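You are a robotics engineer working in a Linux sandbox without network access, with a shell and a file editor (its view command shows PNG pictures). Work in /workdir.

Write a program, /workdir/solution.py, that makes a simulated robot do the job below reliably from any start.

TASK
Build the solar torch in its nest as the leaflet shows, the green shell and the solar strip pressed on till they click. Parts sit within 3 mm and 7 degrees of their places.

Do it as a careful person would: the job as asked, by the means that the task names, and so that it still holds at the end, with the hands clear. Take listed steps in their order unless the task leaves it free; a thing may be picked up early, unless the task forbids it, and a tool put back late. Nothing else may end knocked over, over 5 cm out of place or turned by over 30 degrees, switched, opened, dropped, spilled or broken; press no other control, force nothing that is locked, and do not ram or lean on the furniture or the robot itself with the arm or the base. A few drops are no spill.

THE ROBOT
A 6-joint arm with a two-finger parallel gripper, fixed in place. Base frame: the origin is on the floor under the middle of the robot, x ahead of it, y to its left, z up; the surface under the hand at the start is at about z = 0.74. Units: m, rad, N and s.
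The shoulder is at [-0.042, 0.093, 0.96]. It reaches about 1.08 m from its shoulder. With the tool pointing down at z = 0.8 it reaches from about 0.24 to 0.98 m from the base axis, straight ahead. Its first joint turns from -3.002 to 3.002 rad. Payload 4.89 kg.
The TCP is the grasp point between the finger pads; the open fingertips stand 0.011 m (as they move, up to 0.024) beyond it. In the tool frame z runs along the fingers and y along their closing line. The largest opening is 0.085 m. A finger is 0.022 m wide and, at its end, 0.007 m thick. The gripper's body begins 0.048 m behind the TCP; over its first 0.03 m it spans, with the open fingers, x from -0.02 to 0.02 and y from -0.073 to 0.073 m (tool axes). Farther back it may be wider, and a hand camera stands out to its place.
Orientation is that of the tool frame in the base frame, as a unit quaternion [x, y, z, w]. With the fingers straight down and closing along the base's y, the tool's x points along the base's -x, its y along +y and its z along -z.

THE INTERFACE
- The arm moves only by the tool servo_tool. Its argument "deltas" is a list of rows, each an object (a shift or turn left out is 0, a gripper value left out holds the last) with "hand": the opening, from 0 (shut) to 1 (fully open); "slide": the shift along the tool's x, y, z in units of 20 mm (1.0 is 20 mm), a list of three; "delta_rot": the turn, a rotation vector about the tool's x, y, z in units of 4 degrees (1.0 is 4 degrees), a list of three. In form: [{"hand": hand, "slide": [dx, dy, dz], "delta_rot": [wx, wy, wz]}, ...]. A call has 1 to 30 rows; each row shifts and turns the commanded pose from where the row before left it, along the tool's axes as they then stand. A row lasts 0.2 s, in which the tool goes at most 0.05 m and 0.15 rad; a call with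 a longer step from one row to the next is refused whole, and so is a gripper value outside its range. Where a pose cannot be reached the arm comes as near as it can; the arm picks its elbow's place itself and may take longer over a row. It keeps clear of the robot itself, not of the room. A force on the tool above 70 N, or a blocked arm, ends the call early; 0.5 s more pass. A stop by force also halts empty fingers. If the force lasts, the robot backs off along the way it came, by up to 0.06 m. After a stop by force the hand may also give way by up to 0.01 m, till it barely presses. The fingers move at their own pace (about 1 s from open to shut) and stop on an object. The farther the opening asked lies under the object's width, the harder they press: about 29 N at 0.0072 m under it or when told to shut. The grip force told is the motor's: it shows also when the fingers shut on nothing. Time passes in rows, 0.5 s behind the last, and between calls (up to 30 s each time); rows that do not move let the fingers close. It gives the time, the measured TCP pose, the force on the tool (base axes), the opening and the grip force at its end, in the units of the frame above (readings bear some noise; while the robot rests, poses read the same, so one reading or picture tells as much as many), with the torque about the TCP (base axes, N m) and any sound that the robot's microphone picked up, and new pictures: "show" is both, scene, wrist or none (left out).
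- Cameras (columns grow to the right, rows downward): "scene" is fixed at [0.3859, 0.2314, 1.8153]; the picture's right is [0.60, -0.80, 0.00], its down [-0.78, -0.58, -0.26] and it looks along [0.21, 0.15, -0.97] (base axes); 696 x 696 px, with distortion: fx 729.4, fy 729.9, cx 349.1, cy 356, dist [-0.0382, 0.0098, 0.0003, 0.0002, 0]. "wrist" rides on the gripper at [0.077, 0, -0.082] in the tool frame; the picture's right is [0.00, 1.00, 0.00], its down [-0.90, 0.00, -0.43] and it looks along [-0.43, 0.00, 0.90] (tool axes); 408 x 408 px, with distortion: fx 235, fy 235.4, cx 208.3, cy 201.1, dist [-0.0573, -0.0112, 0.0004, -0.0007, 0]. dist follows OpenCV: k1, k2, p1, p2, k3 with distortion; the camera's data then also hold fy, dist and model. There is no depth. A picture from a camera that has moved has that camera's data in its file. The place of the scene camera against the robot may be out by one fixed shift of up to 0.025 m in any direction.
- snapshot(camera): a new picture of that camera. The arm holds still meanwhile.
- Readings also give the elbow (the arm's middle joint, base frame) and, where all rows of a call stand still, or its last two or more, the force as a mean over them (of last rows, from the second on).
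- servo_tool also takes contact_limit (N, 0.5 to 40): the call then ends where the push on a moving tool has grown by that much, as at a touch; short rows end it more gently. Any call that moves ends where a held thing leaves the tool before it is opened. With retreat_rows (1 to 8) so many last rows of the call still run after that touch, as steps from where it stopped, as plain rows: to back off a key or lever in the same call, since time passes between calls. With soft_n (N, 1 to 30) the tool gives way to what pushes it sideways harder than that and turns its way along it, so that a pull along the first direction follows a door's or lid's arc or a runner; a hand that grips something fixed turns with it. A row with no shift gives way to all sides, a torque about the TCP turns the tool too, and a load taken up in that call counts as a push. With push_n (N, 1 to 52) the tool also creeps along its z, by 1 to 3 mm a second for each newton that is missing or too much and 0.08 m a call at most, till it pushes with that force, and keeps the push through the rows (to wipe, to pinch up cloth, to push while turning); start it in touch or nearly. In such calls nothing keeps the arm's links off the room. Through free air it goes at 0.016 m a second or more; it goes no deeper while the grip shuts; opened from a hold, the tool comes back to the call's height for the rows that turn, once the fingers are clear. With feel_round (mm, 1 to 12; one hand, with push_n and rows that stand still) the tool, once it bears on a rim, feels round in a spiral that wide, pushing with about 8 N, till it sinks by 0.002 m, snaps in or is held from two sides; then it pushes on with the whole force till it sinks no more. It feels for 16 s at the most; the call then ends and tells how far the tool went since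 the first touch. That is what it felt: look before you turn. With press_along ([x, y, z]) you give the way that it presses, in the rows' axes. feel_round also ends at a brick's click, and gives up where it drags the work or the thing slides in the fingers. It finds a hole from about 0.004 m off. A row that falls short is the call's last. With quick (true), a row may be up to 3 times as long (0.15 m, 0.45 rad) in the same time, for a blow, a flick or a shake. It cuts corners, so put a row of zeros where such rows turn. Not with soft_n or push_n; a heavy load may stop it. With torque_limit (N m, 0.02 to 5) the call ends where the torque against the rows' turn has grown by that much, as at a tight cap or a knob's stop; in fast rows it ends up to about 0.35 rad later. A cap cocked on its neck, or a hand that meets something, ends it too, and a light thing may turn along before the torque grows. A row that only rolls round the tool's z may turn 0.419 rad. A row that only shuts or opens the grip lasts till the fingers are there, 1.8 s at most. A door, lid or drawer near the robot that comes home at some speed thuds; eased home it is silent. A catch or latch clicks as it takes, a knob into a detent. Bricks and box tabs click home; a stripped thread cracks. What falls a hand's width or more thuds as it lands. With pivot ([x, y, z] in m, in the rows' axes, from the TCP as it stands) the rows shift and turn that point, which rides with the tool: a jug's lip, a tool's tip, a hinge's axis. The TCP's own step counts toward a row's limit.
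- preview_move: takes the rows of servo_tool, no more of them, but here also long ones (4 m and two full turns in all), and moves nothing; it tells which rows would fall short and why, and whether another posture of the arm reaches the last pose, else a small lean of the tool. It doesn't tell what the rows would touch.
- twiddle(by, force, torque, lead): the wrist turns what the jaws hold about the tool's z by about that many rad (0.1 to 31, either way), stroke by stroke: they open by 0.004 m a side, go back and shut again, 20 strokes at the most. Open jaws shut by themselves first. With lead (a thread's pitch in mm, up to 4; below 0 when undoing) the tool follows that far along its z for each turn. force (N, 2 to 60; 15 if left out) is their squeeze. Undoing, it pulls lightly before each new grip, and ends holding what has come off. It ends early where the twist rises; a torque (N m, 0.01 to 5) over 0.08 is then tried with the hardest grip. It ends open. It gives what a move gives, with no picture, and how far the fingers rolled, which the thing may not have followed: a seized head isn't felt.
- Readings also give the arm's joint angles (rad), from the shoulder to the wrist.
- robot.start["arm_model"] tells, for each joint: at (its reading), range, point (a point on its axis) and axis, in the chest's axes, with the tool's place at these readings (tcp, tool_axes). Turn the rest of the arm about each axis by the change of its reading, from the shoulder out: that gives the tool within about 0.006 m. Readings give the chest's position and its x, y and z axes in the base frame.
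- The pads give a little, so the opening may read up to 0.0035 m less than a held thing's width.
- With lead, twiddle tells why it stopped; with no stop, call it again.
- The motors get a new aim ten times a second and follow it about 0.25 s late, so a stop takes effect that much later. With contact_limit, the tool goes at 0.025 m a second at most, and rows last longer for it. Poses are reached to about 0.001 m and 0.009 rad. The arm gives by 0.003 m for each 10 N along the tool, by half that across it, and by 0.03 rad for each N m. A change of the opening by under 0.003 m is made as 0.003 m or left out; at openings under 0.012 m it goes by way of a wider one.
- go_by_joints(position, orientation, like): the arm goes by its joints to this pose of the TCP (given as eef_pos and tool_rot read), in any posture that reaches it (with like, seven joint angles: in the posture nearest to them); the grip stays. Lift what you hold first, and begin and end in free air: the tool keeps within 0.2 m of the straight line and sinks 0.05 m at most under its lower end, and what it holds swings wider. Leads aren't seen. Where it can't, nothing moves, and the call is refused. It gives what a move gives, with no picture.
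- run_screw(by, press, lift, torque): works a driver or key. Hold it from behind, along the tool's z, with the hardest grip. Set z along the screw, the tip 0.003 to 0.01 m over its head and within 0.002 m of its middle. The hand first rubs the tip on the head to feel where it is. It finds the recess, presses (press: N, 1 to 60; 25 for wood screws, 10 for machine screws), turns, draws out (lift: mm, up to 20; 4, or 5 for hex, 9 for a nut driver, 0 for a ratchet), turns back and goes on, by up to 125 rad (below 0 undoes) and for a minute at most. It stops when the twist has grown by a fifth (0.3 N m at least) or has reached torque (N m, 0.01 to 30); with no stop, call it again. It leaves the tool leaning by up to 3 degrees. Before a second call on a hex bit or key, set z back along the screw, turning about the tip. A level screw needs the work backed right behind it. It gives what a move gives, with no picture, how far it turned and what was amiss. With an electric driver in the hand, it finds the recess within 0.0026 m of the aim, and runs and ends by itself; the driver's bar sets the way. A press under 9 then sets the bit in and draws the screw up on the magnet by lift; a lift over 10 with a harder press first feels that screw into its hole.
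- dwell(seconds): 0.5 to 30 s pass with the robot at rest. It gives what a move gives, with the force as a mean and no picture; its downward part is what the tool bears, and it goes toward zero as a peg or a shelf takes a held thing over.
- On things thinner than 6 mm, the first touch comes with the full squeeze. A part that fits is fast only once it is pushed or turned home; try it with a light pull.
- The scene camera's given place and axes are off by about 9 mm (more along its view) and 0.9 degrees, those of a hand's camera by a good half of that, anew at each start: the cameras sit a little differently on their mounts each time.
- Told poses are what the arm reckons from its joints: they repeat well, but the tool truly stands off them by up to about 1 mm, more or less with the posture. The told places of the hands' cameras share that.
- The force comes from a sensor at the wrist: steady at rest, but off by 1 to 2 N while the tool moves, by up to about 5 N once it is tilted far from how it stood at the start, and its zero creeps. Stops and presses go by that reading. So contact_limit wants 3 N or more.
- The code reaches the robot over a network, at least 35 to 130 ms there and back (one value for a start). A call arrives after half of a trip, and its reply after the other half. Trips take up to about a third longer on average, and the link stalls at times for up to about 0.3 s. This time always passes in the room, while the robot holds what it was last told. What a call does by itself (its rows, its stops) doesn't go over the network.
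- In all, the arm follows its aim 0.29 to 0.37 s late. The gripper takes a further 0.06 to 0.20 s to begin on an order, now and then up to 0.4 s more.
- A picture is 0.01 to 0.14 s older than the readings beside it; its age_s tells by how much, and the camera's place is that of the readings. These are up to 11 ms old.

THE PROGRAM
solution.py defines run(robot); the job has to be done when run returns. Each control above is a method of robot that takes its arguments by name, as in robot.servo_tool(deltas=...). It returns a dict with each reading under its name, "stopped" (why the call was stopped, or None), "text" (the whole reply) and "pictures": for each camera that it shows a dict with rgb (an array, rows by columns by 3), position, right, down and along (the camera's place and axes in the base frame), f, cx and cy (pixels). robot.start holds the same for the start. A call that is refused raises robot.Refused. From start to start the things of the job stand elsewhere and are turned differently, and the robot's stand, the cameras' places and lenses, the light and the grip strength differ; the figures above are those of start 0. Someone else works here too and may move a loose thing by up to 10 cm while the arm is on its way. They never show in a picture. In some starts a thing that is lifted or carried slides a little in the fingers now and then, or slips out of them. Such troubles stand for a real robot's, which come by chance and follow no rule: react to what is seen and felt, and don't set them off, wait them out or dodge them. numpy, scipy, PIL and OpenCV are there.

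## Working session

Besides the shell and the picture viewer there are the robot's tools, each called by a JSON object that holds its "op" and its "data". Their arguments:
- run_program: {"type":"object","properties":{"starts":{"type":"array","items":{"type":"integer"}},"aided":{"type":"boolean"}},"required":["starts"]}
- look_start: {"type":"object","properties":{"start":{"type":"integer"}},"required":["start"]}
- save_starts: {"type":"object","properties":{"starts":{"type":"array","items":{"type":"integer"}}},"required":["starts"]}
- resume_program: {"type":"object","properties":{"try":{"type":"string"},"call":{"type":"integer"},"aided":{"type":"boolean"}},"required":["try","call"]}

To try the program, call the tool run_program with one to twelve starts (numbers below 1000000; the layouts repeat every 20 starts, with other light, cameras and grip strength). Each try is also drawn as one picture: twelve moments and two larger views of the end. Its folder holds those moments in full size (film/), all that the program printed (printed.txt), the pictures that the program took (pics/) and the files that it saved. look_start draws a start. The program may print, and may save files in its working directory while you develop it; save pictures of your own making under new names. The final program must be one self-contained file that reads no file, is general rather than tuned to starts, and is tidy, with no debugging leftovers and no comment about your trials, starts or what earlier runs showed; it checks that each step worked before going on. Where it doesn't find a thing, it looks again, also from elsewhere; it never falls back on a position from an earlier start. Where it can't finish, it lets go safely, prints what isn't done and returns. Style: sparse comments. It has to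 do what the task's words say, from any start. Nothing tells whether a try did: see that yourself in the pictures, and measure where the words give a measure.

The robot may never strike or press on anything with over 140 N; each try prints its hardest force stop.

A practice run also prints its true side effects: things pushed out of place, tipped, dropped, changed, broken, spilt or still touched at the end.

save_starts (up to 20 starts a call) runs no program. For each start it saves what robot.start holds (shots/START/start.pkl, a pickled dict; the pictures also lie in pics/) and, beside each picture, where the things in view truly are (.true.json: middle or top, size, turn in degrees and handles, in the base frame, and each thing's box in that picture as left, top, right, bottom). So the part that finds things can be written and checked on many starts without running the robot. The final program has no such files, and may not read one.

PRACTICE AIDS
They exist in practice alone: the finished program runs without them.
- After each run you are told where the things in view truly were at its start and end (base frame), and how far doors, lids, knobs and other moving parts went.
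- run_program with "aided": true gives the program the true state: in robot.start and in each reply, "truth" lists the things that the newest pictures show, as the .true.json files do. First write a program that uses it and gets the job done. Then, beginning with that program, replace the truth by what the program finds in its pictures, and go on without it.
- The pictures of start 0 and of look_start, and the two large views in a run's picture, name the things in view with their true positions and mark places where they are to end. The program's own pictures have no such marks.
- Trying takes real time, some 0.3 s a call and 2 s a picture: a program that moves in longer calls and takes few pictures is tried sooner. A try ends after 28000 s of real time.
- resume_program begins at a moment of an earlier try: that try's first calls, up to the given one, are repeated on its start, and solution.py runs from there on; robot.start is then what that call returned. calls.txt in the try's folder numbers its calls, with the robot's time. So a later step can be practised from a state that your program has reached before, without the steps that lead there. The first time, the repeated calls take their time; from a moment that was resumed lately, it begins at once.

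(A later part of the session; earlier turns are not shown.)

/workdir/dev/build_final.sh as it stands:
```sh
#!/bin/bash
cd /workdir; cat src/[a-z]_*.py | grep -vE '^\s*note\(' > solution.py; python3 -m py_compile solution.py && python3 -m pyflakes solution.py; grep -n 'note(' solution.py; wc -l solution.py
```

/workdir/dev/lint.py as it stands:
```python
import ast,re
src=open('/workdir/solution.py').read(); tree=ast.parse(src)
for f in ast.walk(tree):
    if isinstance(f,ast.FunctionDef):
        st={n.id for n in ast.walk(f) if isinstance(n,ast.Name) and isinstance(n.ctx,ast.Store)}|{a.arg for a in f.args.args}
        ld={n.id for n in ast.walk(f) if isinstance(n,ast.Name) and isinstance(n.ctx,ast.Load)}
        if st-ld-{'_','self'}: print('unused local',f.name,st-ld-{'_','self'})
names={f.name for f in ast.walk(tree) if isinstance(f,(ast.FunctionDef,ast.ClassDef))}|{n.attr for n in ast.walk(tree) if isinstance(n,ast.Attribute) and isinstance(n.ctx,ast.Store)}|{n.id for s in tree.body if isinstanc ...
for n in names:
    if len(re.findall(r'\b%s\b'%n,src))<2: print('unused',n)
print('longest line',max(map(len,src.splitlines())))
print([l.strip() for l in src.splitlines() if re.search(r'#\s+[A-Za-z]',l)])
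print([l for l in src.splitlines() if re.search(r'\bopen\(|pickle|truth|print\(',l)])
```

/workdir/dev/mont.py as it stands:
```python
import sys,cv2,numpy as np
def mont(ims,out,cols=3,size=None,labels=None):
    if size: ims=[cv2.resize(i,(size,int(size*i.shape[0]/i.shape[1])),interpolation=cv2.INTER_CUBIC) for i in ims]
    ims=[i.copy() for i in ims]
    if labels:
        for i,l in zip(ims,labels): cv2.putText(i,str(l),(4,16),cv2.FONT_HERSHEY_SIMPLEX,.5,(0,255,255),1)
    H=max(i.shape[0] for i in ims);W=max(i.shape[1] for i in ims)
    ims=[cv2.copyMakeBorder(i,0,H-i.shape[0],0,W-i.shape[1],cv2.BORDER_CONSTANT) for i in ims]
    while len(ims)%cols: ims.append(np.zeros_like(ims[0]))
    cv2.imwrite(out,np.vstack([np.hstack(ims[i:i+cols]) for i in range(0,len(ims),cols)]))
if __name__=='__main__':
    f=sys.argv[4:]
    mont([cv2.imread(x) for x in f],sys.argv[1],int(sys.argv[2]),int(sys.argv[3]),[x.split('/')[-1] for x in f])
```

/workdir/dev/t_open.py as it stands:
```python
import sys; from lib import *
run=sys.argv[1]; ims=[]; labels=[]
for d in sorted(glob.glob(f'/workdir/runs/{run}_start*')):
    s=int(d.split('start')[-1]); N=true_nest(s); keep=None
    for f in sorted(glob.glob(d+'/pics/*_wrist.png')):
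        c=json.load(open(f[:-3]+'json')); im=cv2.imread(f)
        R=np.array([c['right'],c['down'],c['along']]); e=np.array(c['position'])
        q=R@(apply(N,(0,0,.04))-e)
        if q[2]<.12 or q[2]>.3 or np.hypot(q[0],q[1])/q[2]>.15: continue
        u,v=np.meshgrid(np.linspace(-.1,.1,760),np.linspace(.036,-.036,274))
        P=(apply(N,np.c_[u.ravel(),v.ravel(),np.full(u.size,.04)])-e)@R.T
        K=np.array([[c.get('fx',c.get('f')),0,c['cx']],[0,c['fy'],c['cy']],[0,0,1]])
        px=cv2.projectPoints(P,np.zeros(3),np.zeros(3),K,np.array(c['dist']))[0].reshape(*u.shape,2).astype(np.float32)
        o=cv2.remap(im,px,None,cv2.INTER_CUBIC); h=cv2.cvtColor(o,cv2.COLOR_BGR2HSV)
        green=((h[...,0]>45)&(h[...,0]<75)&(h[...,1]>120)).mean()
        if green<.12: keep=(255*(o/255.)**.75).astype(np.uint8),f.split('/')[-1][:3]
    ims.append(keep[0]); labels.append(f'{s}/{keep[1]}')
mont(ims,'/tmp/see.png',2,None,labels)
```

```bash
cd /workdir && dev/build_final.sh 2>/dev/null; python dev/lint.py | head -2 && cp solution.py dev/final_048.py && head -20 solution.py && diff dev/final_040.py solution.py; grep -nE 'open\(|pickle|truth|import ' solution.py
```

```text
1761 solution.py
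unused run
longest line 142
"""Builds the solar torch in its nest.

Everything is found by matching shape models to pictures of the wrist camera, which is calibrated
on the fingers and the nest first. Poses are 4 x 4 matrices in metres; shapes are given in mm.
"""
from dataclasses import dataclass
from functools import lru_cache
from itertools import product

import cv2
import numpy as np
from scipy.spatial import ConvexHull
from scipy.spatial.transform import Rotation

MM = 0.001
DEG = np.pi / 180
X, Y, Z = np.eye(3)


# ---------------------------------------------------------------- poses
1275c1275,1276
<         self.done, self.trail, self.grip, self.bumps, self.astray = [], [], None, 0, False
---
>         self.done, self.trail, self.grip, self.bumps = [], [], None, 0
>         self.astray = self.dragged = False
1325a1327,1329
>         elif quality < 0.6 and self.rolled(views) > max(quality + 0.1, 0.53):
>             self.level()
>             raise Trouble("the torch had rolled in the nest")
1328a1333,1340
>     def rolled(self, views):
>         """How well the open torch fits when it is rolled far to one side."""
>         seat, others = self.seat(self.lower), self.others(*self.parts)
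>         leans = product((-40, -27, -14, 14, 27, 40), (-0.05, 0.13))
>         poses = [seat @ frame(np.array([0, ride * roll, 0.12 * abs(roll)]) * MM, roll * DEG * X) for roll, ride in leans]
>         found = [fit(self.lower.model, views, pose, others, (1, 2, 2), (6, 1, 1), (6, 4, 3, 2, 1.5), seat[:3, :3]) for pose in poses]
>         return max((quality for pose, quality in found if apart(pose, seat)[1] > 9 * DEG), default=0)
> 
1377a1390,1399
>     def examine(self, part, turn):
>         """Close pictures and the part's pose in them; they are taken anew if it shows far off their middle."""
>         for _ in range(2):
>             views = self.study(part, turn)
>             pose = self.locate(part, views) if views else None
>             if pose is None or np.linalg.norm((apply(pose, part.model.middle) - part.middle)[:2]) < 0.04:
>                 break
>             part.pose = pose
>         return views, pose
> 
1392,1393c1414
<                 views = self.study(part, turn)
<                 pose = self.locate(part, views) if views else None
---
>                 views, pose = self.examine(part, turn)
1476a1498,1499
>         # Where dragging has not helped, it is carried into the open as it lies.
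>         ups += [part.pose[2, :3]] * self.dragged
1611a1635,1644
>     def level(self, gap=0.034):
>         """Rolls the open torch back onto its base, with a fingertip on either rim."""
>         tool = self.handiest(self.seat(self.lower) @ pointing((0.026, 0, tip(gap)), flip) for flip in (0, np.pi))
>         self.travel(raised(tool, 0.025), gap, rest=3)
>         self.descend(tool, limit=8)
>         self.move(raised(self.arm.aim, 0.02), step=0.01)
> 
>     def handiest(self, tools):
>         return min(tools, key=lambda tool: abs(roll_of(tool) - roll_of(self.arm.aim)) - 9 * reachable(tool))
> 
1617,1618c1650
<         tools = [self.nest.pose @ frame(keel, lean * DEG * X) @ pointing(spot + tip(0) * Z, flip) for flip in (0, np.pi)]
<         tool = min(tools, key=lambda t: abs(roll_of(t) - roll_of(self.arm.aim)) - 9 * reachable(t))
---
>         tool = self.handiest(self.nest.pose @ frame(keel, lean * DEG * X) @ pointing(spot + tip(0) * Z, flip) for flip in (0, np.pi))
1662a1695,1696
>         plan = not grip and self.detour(part)
>         self.dragged = not (grip or plan)
1666c1700
<         elif plan := self.detour(part):
---
>         elif plan:
1708c1742
<                 self.persist("inner parts", self.check_inside, 2)
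---
>                 self.persist("inner parts", self.check_inside, 3)
6:from dataclasses import dataclass
7:from functools import lru_cache
8:from itertools import product
10:import cv2
11:import numpy as np
12:from scipy.spatial import ConvexHull
13:from scipy.spatial.transform import Rotation
```

{"op": "run_program", "data": {"starts": [194,195,196,197,198,199,200,201,202,203,204,205]}}

```text
start 194: the program ran to its end; ended at 534 s after 183 calls; force stops 0; side effects: none; picture: runs/048_start194/film.png
truly, at the start (base frame, m): lower shell middle [0.085, 0.465, 0.75], turned 12.0 degrees; charging pin block middle [0.477, 0.651, 0.751], turned 140.0 degrees; torch battery middle [0.582, 0.819, 0.751], turned -113.0 degrees; circuit board middle [0.675, 0.618, 0.747], turned -14.0 degrees; switch block middle [0.254, 0.663, 0.75], turned 177.0 degrees; lamp cup middle [0.503, 0.548, 0.771], turned -90.0 degrees; round lens middle [0.44, 0.548, 0.771], turned 0.0 degrees; upper shell middle [-0.044, 0.603, 0.754], turned -27.0 degrees; solar strip middle [0.6, 0.548, 0.76], turned 0.0 degrees; leaflet middle [0.271, 0.854, 0.873], turned 4.0 degrees
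truly, at the end (base frame, m): lower shell middle [0.26, 0.587, 0.767], turned 0.0 degrees; round lens middle [0.338, 0.587, 0.779], turned 11.0 degrees; upper shell middle [0.26, 0.587, 0.794], turned -1.0 degrees; solar strip middle [0.249, 0.587, 0.798], turned 0.0 degrees; leaflet middle [0.271, 0.854, 0.873], turned 4.0 degrees
The torch is built.

start 195: the program ran to its end; ended at 862 s after 263 calls; force stops 0; side effects: none; picture: runs/048_start195/film.png
truly, at the start (base frame, m): lower shell middle [0.503, -0.023, 0.75], turned -104.0 degrees; charging pin block middle [0.718, -0.652, 0.751], turned -144.0 degrees; torch battery middle [0.615, -0.701, 0.751], turned -6.0 degrees; circuit board middle [0.451, -0.457, 0.747], turned 14.0 degrees; switch block middle [0.711, -0.223, 0.75], turned -4.0 degrees; lamp cup middle [0.548, -0.553, 0.771], turned 180.0 degrees; round lens middle [0.548, -0.49, 0.771], turned -90.0 degrees; upper shell middle [0.617, 0.026, 0.754], turned -78.0 degrees; solar strip middle [0.548, -0.647, 0.76], turned -95.0 degrees
truly, at the end (base frame, m): lower shell middle [0.589, -0.31, 0.767], turned -90.0 degrees; upper shell middle [0.589, -0.31, 0.794], turned -90.0 degrees; solar strip middle [0.589, -0.299, 0.798], turned -90.0 degrees; leaflet middle [0.872, -0.239, 0.873], turned -88.0 degrees
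battery: stopped in row 1: the held thing left the tool; the commanded pose is now the measured one
switch: stopped in row 11: the held thing left the tool; the commanded pose is now the measured one
switch: stopped in row 11: the held thing left the tool; the commanded pose is now the measured one
The torch is built.

start 196: the program ran to its end; ended at 523 s after 176 calls; force stops 0; side effects: none; picture: runs/048_start196/film.png
truly, at the start (base frame, m): lower shell middle [0.421, 0.292, 0.75], turned -48.0 degrees; charging pin block middle [0.777, -0.119, 0.751], turned -155.0 degrees; torch battery middle [0.61, 0.117, 0.751], turned -116.0 degrees; circuit board middle [0.715, 0.003, 0.747], turned 18.0 degrees; switch block middle [0.542, 0.338, 0.75], turned 147.0 degrees; lamp cup middle [0.814, 0.032, 0.771], turned -135.0 degrees; round lens middle [0.769, 0.076, 0.771], turned -45.0 degrees; upper shell middle [0.44, 0.489, 0.754], turned 144.0 degrees; solar strip middle [0.88, -0.041, 0.76], turned -43.0 degrees; leaflet middle [0.897, 0.321, 0.873], turned -28.0 degrees
truly, at the end (base frame, m): lower shell middle [0.67, 0.232, 0.767], turned -44.0 degrees; upper shell middle [0.671, 0.233, 0.794], turned -44.0 degrees; solar strip middle [0.663, 0.241, 0.798], turned -45.0 degrees; leaflet middle [0.897, 0.321, 0.873], turned -28.0 degrees
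pin block: it has been moved
The torch is built.

start 197: the program ran to its end; ended at 497 s after 168 calls; force stops 0; side effects: none; picture: runs/048_start197/film.png
truly, at the start (base frame, m): lower shell middle [0.412, 0.371, 0.75], turned -51.0 degrees; charging pin block middle [0.723, 0.318, 0.751], turned 110.0 degrees; torch battery middle [0.465, 0.229, 0.751], turned -21.0 degrees; circuit board middle [0.868, 0.188, 0.747], turned 175.0 degrees; switch block middle [0.571, 0.445, 0.75], turned -72.0 degrees; lamp cup middle [0.743, 0.103, 0.771], turned -135.0 degrees; round lens middle [0.699, 0.147, 0.771], turned -45.0 degrees; upper shell middle [0.482, 0.506, 0.754], turned 63.0 degrees; solar strip middle [0.812, 0.034, 0.76], turned -45.0 degrees
truly, at the end (base frame, m): lower shell middle [0.6, 0.302, 0.767], turned -45.0 degrees; upper shell middle [0.599, 0.301, 0.794], turned -45.0 degrees; solar strip middle [0.591, 0.309, 0.798], turned -45.0 degrees; leaflet middle [0.812, 0.49, 0.873], turned -46.0 degrees
The torch is built.

start 198: the program ran to its end; ended at 506 s after 169 calls; force stops 0; side effects: none; picture: runs/048_start198/film.png
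truly, at the start (base frame, m): lower shell middle [0.13, 0.457, 0.75], turned -4.0 degrees; charging pin block middle [0.529, 0.387, 0.751], turned 129.0 degrees; torch battery middle [0.275, 0.452, 0.751], turned 35.0 degrees; circuit board middle [0.547, 0.612, 0.747], turned 141.0 degrees; switch block middle [0.132, 0.563, 0.75], turned -30.0 degrees; lamp cup middle [0.553, 0.548, 0.771], turned -90.0 degrees; round lens middle [0.49, 0.548, 0.771], turned 0.0 degrees; upper shell middle [-0.006, 0.63, 0.754], turned -76.0 degrees; solar strip middle [0.65, 0.548, 0.76], turned 0.0 degrees
truly, at the end (base frame, m): lower shell middle [0.31, 0.589, 0.767], turned 0.0 degrees; round lens middle [0.388, 0.589, 0.779], turned -46.0 degrees; upper shell middle [0.31, 0.59, 0.794], turned 0.0 degrees; solar strip middle [0.299, 0.59, 0.798], turned 0.0 degrees; leaflet middle [0.413, 0.765, 0.873], turned -1.0 degrees
The torch is built.

start 199: the program ran to its end; ended at 472 s after 168 calls; force stops 0; side effects: none; picture: runs/048_start199/film.png
truly, at the start (base frame, m): lower shell middle [0.668, 0.078, 0.75], turned -112.0 degrees; charging pin block middle [0.737, -0.194, 0.751], turned -119.0 degrees; torch battery middle [0.729, -0.361, 0.751], turned 2.0 degrees; circuit board middle [0.51, -0.274, 0.747], turned -100.0 degrees; switch block middle [0.518, -0.065, 0.75], turned -90.0 degrees; lamp cup middle [0.548, -0.453, 0.771], turned 180.0 degrees; round lens middle [0.548, -0.39, 0.771], turned -90.0 degrees; upper shell middle [0.419, -0.218, 0.754], turned 108.0 degrees; solar strip middle [0.547, -0.556, 0.76], turned -89.0 degrees
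truly, at the end (base frame, m): lower shell middle [0.587, -0.21, 0.767], turned -90.0 degrees; round lens middle [0.587, -0.288, 0.779], turned -138.0 degrees; upper shell middle [0.587, -0.21, 0.794], turned -90.0 degrees; solar strip middle [0.587, -0.199, 0.798], turned -90.0 degrees; leaflet middle [0.877, -0.21, 0.873], turned -90.0 degrees
The torch is built.

start 200: the program ran to its end; ended at 485 s after 165 calls; force stops 0; side effects: none; picture: runs/048_start200/film.png
truly, at the start (base frame, m): lower shell middle [0.568, 0.514, 0.75], turned -34.0 degrees; charging pin block middle [0.792, 0.212, 0.751], turned 149.0 degrees; torch battery middle [0.726, 0.336, 0.751], turned 118.0 degrees; circuit board middle [0.721, 0.454, 0.747], turned 61.0 degrees; switch block middle [0.661, 0.409, 0.75], turned -132.0 degrees; lamp cup middle [0.743, 0.173, 0.771], turned -135.0 degrees; round lens middle [0.699, 0.218, 0.771], turned -45.0 degrees; upper shell middle [0.506, 0.736, 0.754], turned 87.0 degrees; solar strip middle [0.818, 0.103, 0.76], turned -45.0 degrees
truly, at the end (base frame, m): lower shell middle [0.599, 0.373, 0.767], turned -45.0 degrees; upper shell middle [0.6, 0.373, 0.794], turned -45.0 degrees; solar strip middle [0.592, 0.382, 0.798], turned -45.0 degrees; leaflet middle [0.867, 0.519, 0.873], turned -44.0 degrees
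The torch is built.

start 201: the program ran to its end; ended at 461 s after 165 calls; force stops 0; side effects: none; picture: runs/048_start201/film.png
truly, at the start (base frame, m): lower shell middle [0.534, 0.526, 0.75], turned -58.0 degrees; charging pin block middle [0.756, 0.413, 0.751], turned -110.0 degrees; torch battery middle [0.724, 0.119, 0.751], turned 115.0 degrees; circuit board middle [0.827, 0.283, 0.747], turned -18.0 degrees; switch block middle [0.603, 0.304, 0.75], turned 65.0 degrees; lamp cup middle [0.814, 0.173, 0.771], turned -135.0 degrees; round lens middle [0.769, 0.218, 0.771], turned -45.0 degrees; upper shell middle [0.485, 0.351, 0.754], turned -63.0 degrees; solar strip middle [0.882, 0.105, 0.76], turned -45.0 degrees
truly, at the end (base frame, m): lower shell middle [0.672, 0.374, 0.767], turned -45.0 degrees; upper shell middle [0.671, 0.373, 0.794], turned -45.0 degrees; solar strip middle [0.663, 0.381, 0.798], turned -45.0 degrees; leaflet middle [0.871, 0.576, 0.873], turned -44.0 degrees
The torch is built.

start 202: the program ran to its end; ended at 512 s after 178 calls; force stops 0; side effects: none; picture: runs/048_start202/film.png
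truly, at the start (base frame, m): lower shell middle [0.792, 0.124, 0.75], turned -97.0 degrees; charging pin block middle [0.981, -0.454, 0.751], turned 26.0 degrees; torch battery middle [0.591, -0.171, 0.751], turned 116.0 degrees; circuit board middle [0.691, -0.362, 0.747], turned 46.0 degrees; switch block middle [0.595, 0.229, 0.75], turned -175.0 degrees; lamp cup middle [0.748, -0.353, 0.771], turned 180.0 degrees; round lens middle [0.748, -0.29, 0.771], turned -90.0 degrees; upper shell middle [0.905, 0.048, 0.754], turned -100.0 degrees; solar strip middle [0.748, -0.45, 0.76], turned -90.0 degrees
truly, at the end (base frame, m): upper shell middle [0.787, -0.11, 0.794], turned -90.0 degrees; solar strip middle [0.787, -0.099, 0.798], turned -90.0 degrees; leaflet middle [1.07, -0.119, 0.873], turned -88.0 degrees
The torch is built.

start 203: the program ran to its end; ended at 2452 s after 406 calls; force stops 0; side effects: none; picture: runs/048_start203/film.png
truly, at the start (base frame, m): lower shell middle [0.474, 0.016, 0.75], turned -110.0 degrees; charging pin block middle [0.462, -0.249, 0.751], turned -111.0 degrees; torch battery middle [0.688, -0.457, 0.751], turned 161.0 degrees; circuit board middle [0.51, -0.269, 0.747], turned -7.0 degrees; switch block middle [0.747, 0.033, 0.75], turned -23.0 degrees; lamp cup middle [0.548, -0.503, 0.771], turned 180.0 degrees; round lens middle [0.548, -0.44, 0.771], turned -90.0 degrees; upper shell middle [0.637, 0.004, 0.754], turned -59.0 degrees; solar strip middle [0.548, -0.595, 0.76], turned -83.0 degrees
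truly, at the end (base frame, m): round lens middle [0.448, -0.261, 0.763], turned 2.0 degrees; upper shell middle [0.637, 0.004, 0.754], turned -59.0 degrees; solar strip middle [0.548, -0.595, 0.76], turned -83.0 degrees; leaflet middle [0.869, -0.275, 0.873], turned -86.0 degrees
lens: stopped in row 8: the held thing left the tool; the commanded pose is now the measured one
lens: the fingers did not close on it
lens: it does not go in
lens: there is no way to take it
lens: there is no way to take it
lens: there is no way to take it
lens: there is no way to take it
lens: there is no way to take it
lens: there is no way to take it
lens: there is no way to take it
lens: there is no way to take it
lens: there is no way to take it
lens: there is no way to take it
lens: there is no way to take it
lens: there is no way to take it
lens: there is no way to take it
lens: there is no way to take it
lens: there is no way to take it
lens: there is no way to take it
lens: there is no way to take it
lens: there is no way to take it
lens: there is no way to take it
Stopped: no success with the lens.
Not fitted: lens, green shell, solar strip

start 204: the program ran to its end; ended at 502 s after 170 calls; force stops 0; side effects: none; picture: runs/048_start204/film.png
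truly, at the start (base frame, m): lower shell middle [0.419, 0.311, 0.75], turned -70.0 degrees; charging pin block middle [0.837, 0.241, 0.751], turned 138.0 degrees; torch battery middle [0.719, 0.371, 0.751], turned 109.0 degrees; circuit board middle [0.861, 0.166, 0.747], turned 73.0 degrees; switch block middle [0.604, 0.218, 0.75], turned -23.0 degrees; lamp cup middle [0.849, 0.067, 0.771], turned -135.0 degrees; round lens middle [0.805, 0.112, 0.771], turned -45.0 degrees; upper shell middle [0.541, 0.531, 0.754], turned -61.0 degrees; solar strip middle [0.918, -0.001, 0.76], turned -45.0 degrees
truly, at the end (base frame, m): lower shell middle [0.705, 0.266, 0.767], turned -45.0 degrees; upper shell middle [0.705, 0.266, 0.794], turned -45.0 degrees; solar strip middle [0.697, 0.274, 0.798], turned -45.0 degrees; leaflet middle [0.974, 0.385, 0.873], turned -42.0 degrees
The torch is built.

start 205: the program ran to its end; ended at 639 s after 205 calls; force stops 0; side effects: none; picture: runs/048_start205/film.png
truly, at the start (base frame, m): lower shell middle [0.329, 0.386, 0.75], turned -40.0 degrees; charging pin block middle [0.616, 0.169, 0.751], turned 100.0 degrees; torch battery middle [0.813, 0.196, 0.751], turned 46.0 degrees; circuit board middle [0.685, -0.041, 0.747], turned -136.0 degrees; switch block middle [0.452, 0.379, 0.75], turned 103.0 degrees; lamp cup middle [0.743, 0.103, 0.771], turned -135.0 degrees; round lens middle [0.699, 0.147, 0.771], turned -45.0 degrees; upper shell middle [0.493, 0.519, 0.754], turned -68.0 degrees; solar strip middle [0.811, 0.038, 0.76], turned -40.0 degrees
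truly, at the end (base frame, m): upper shell middle [0.599, 0.301, 0.794], turned -45.0 degrees; solar strip middle [0.591, 0.309, 0.798], turned -45.0 degrees; leaflet middle [0.851, 0.412, 0.873], turned -52.0 degrees
pin block: stopped in row 9: the held thing left the tool; the commanded pose is now the measured one
The torch is built.
```

```bash
cd /workdir/dev && export OMP_NUM_THREADS=1 OPENBLAS_NUM_THREADS=1 && sed -i 's/np.linspace(-.1,.1,760),np.linspace(.036,-.036,274)/np.linspace(-.095,.115,630),np.linspace(.036,-.036,216)/; s/^    ims.append(keep\[0\])/    if s!=203: ims.append(keep[0])/' t_open.py && sed -i "s#'/tmp/see.png',2#'/tmp/open.png',3#" t_open.py && (python t_open.py 048 &) ; echo $(ls ../runs/048_start203/pics | grep wrist.png | cut -c1-3 | awk '$1>120' | head -70); python - <<'EOF'
import cv2,numpy as np,glob
from mont import mont
fs=[f for f in sorted(glob.glob('/workdir/runs/048_start203/pics/*_wrist.png')) if int(f.split('/')[-1][:3])>=140][:40]
ims=[(255*(cv2.imread(f)/255.)**.7).astype(np.uint8)[60:340,64:344] for f in fs]
mont(ims,'/tmp/see.png',8,245,[f.split('/')[-1][:3] for f in fs])
EOF
sleep 8
```

```text
123 130 131 132 134 136 140 145 146 147 149 157 158 159 161 164 170 171 179 180 181 183 186 191 194 197 200 203 207 215 216 217 220 222 223 224 226 227 228 229 230 233 234 236 237 240 241 242 243 244 245 247 250 252 254 255 257 259 260 261 262 263 264 265 267 269 270 272 273 276
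```

View /tmp/see.png

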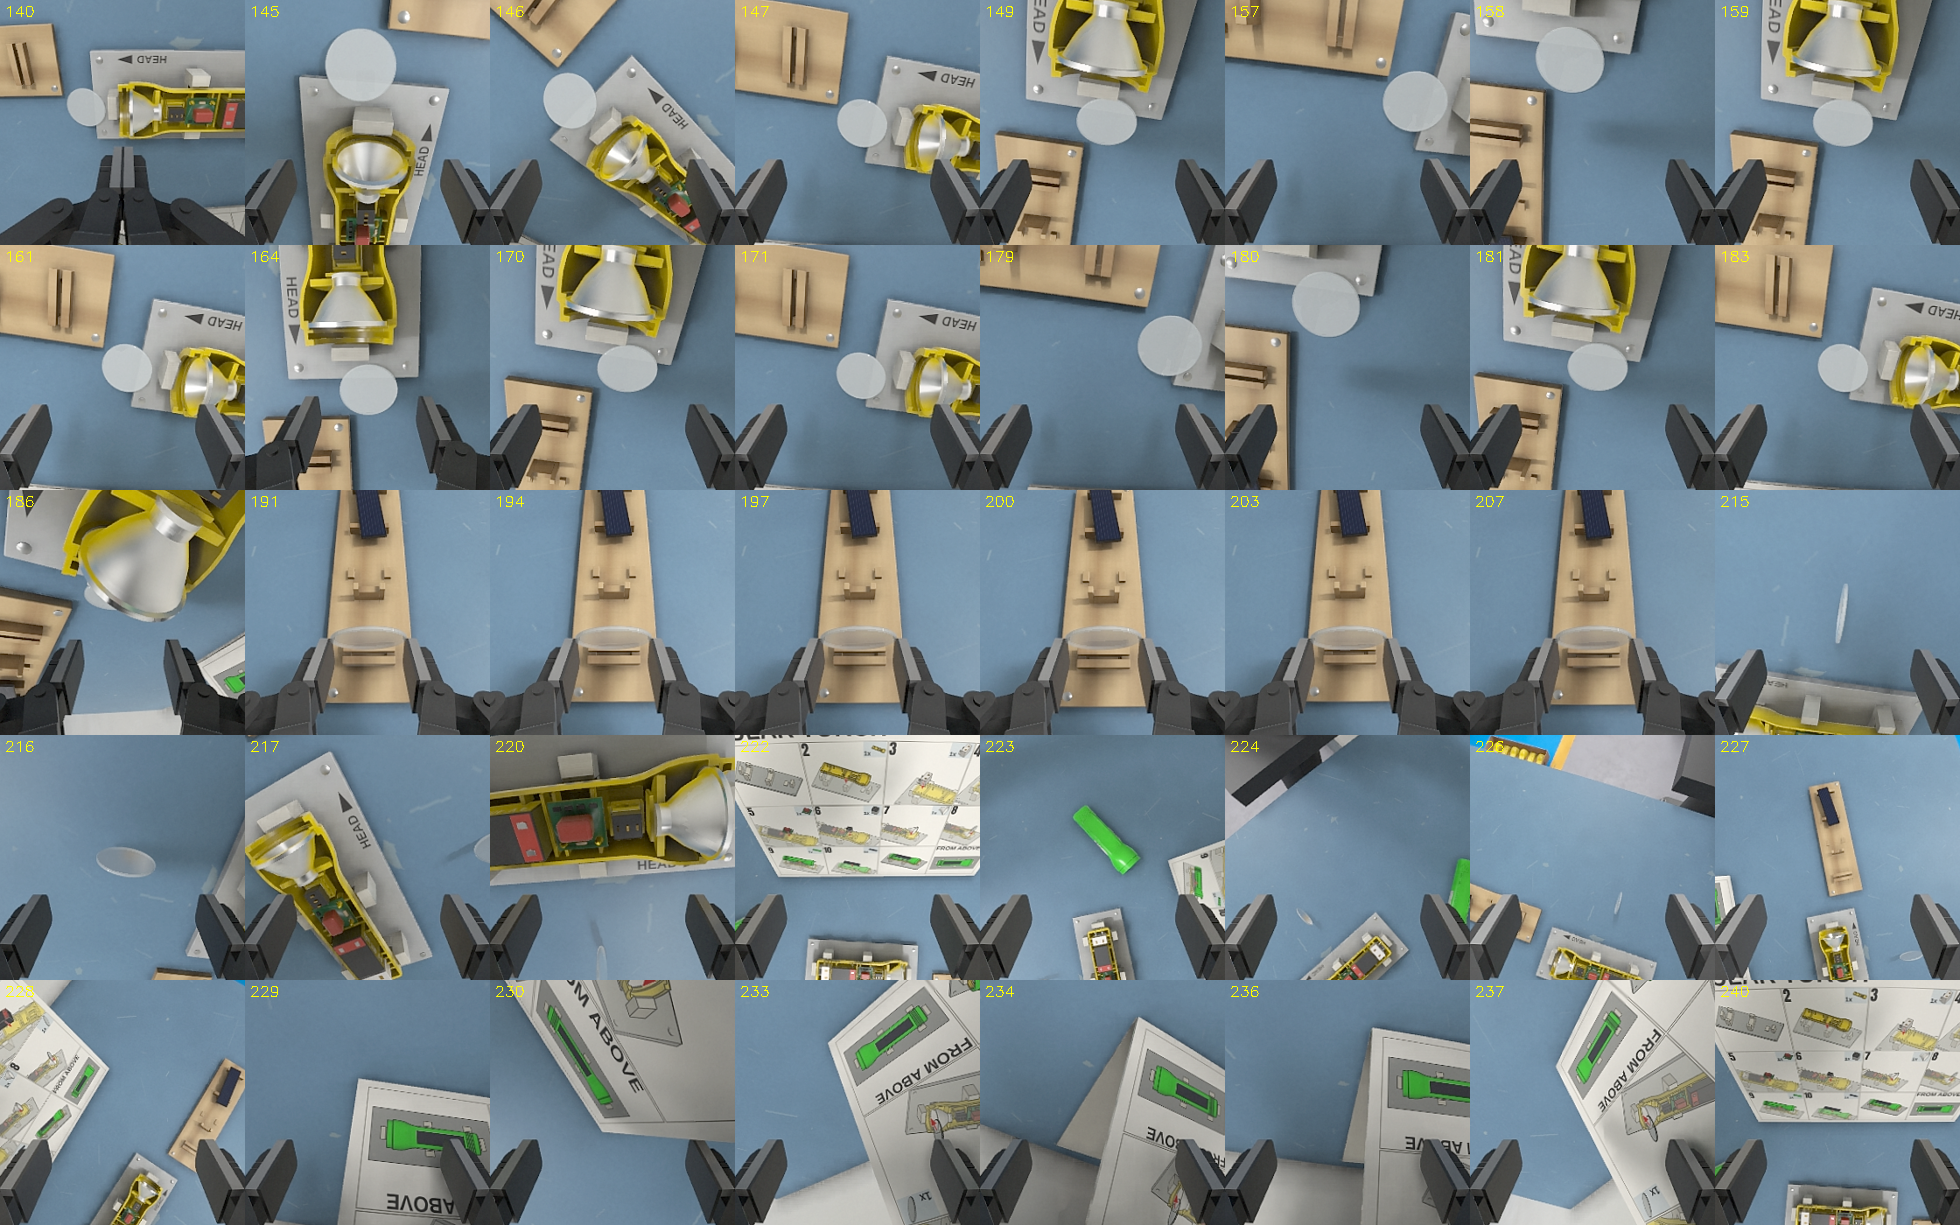

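View /tmp/open.png

```text
The path /tmp/open.png does not exist. Please provide a valid path.
```

```bash
cd /workdir/dev && export OMP_NUM_THREADS=1 OPENBLAS_NUM_THREADS=1 && ls -la /tmp/open.png 2>/dev/null || python t_open.py 048; cd /workdir; cmp solution.py dev/final_048.py && cmp solution.py runs/048_start205/solution.py && echo same; python - <<'EOF'
import cv2,glob,sys
sys.path.insert(0,'dev')
from mont import mont
ds=sorted(glob.glob('/workdir/runs/048_start*'))
mont([cv2.imread(d+'/film.png')[600:,120:520] for d in ds],'/tmp/ends.png',6,320,[d[-3:] for d in ds])
EOF
```

```text
-rw-r--r-- 1 agent agent 1975066 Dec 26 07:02 /tmp/open.png
same
```

View /tmp/open.png

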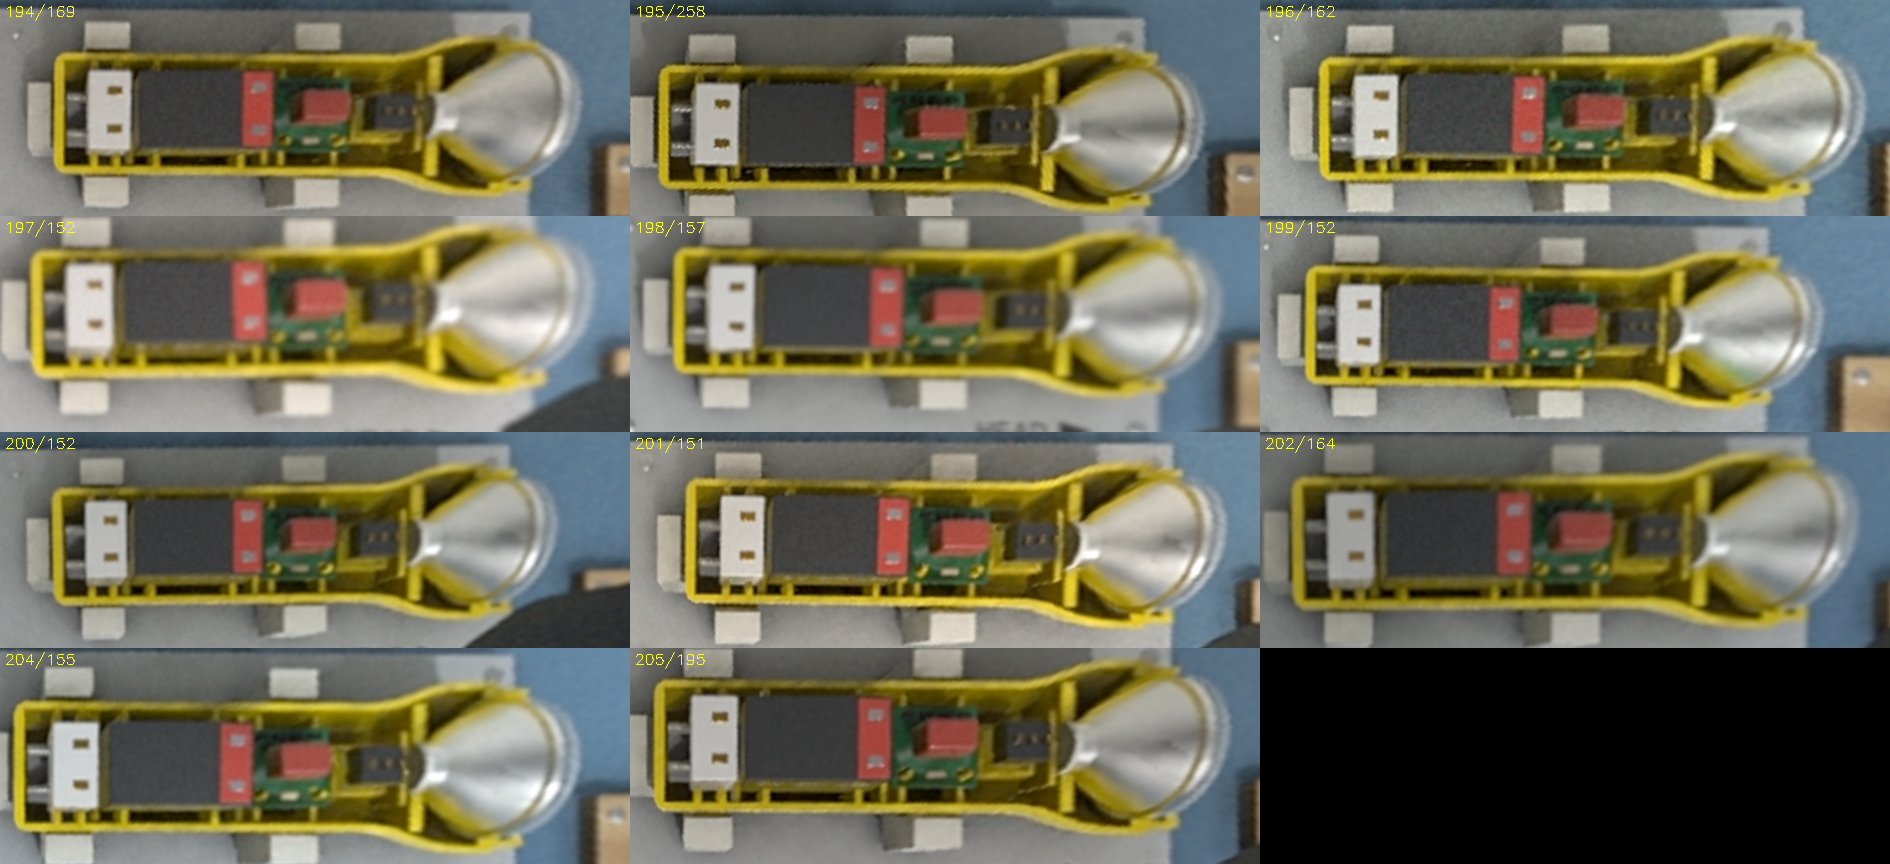

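View /tmp/ends.png

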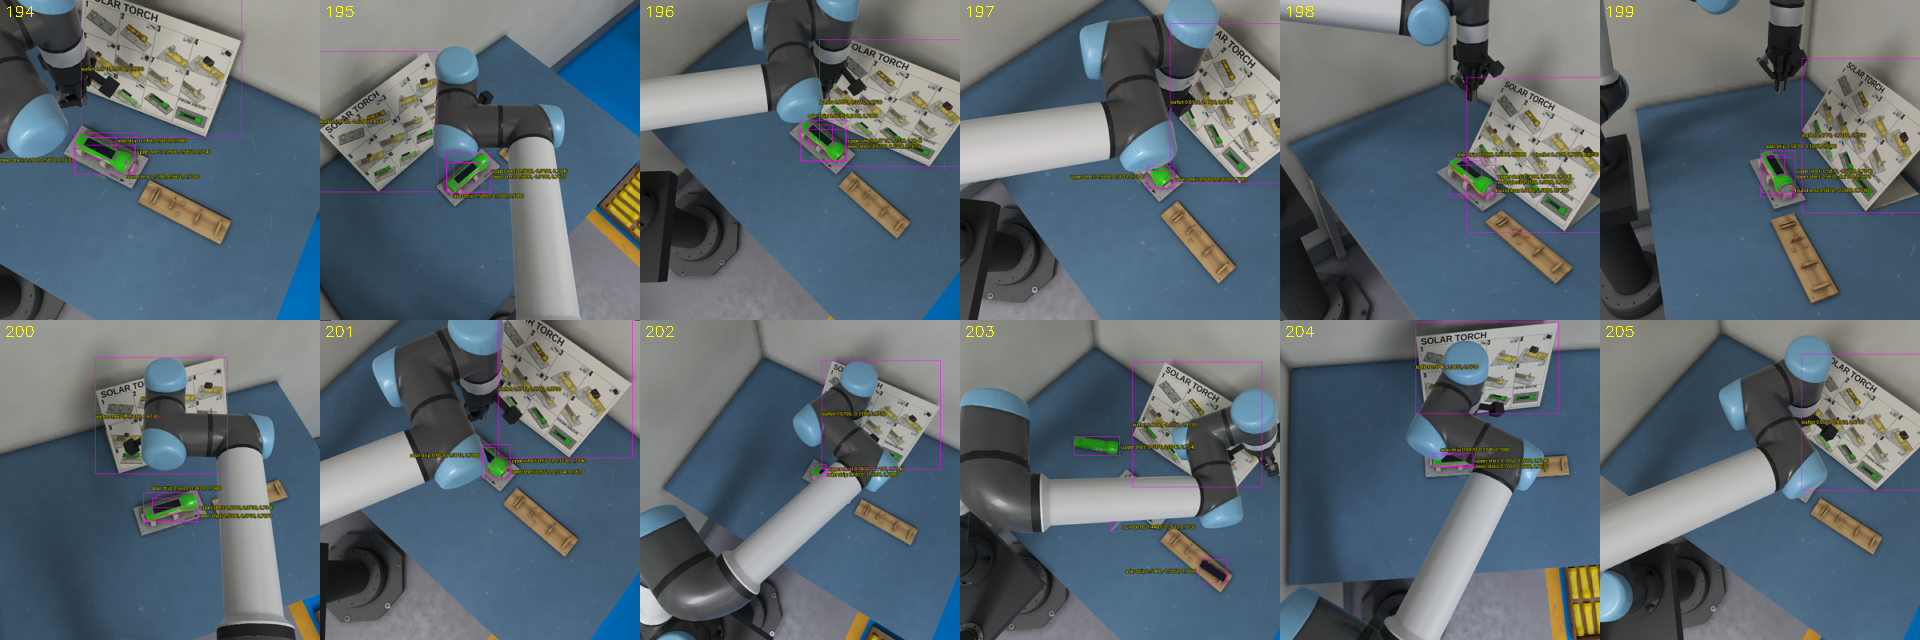

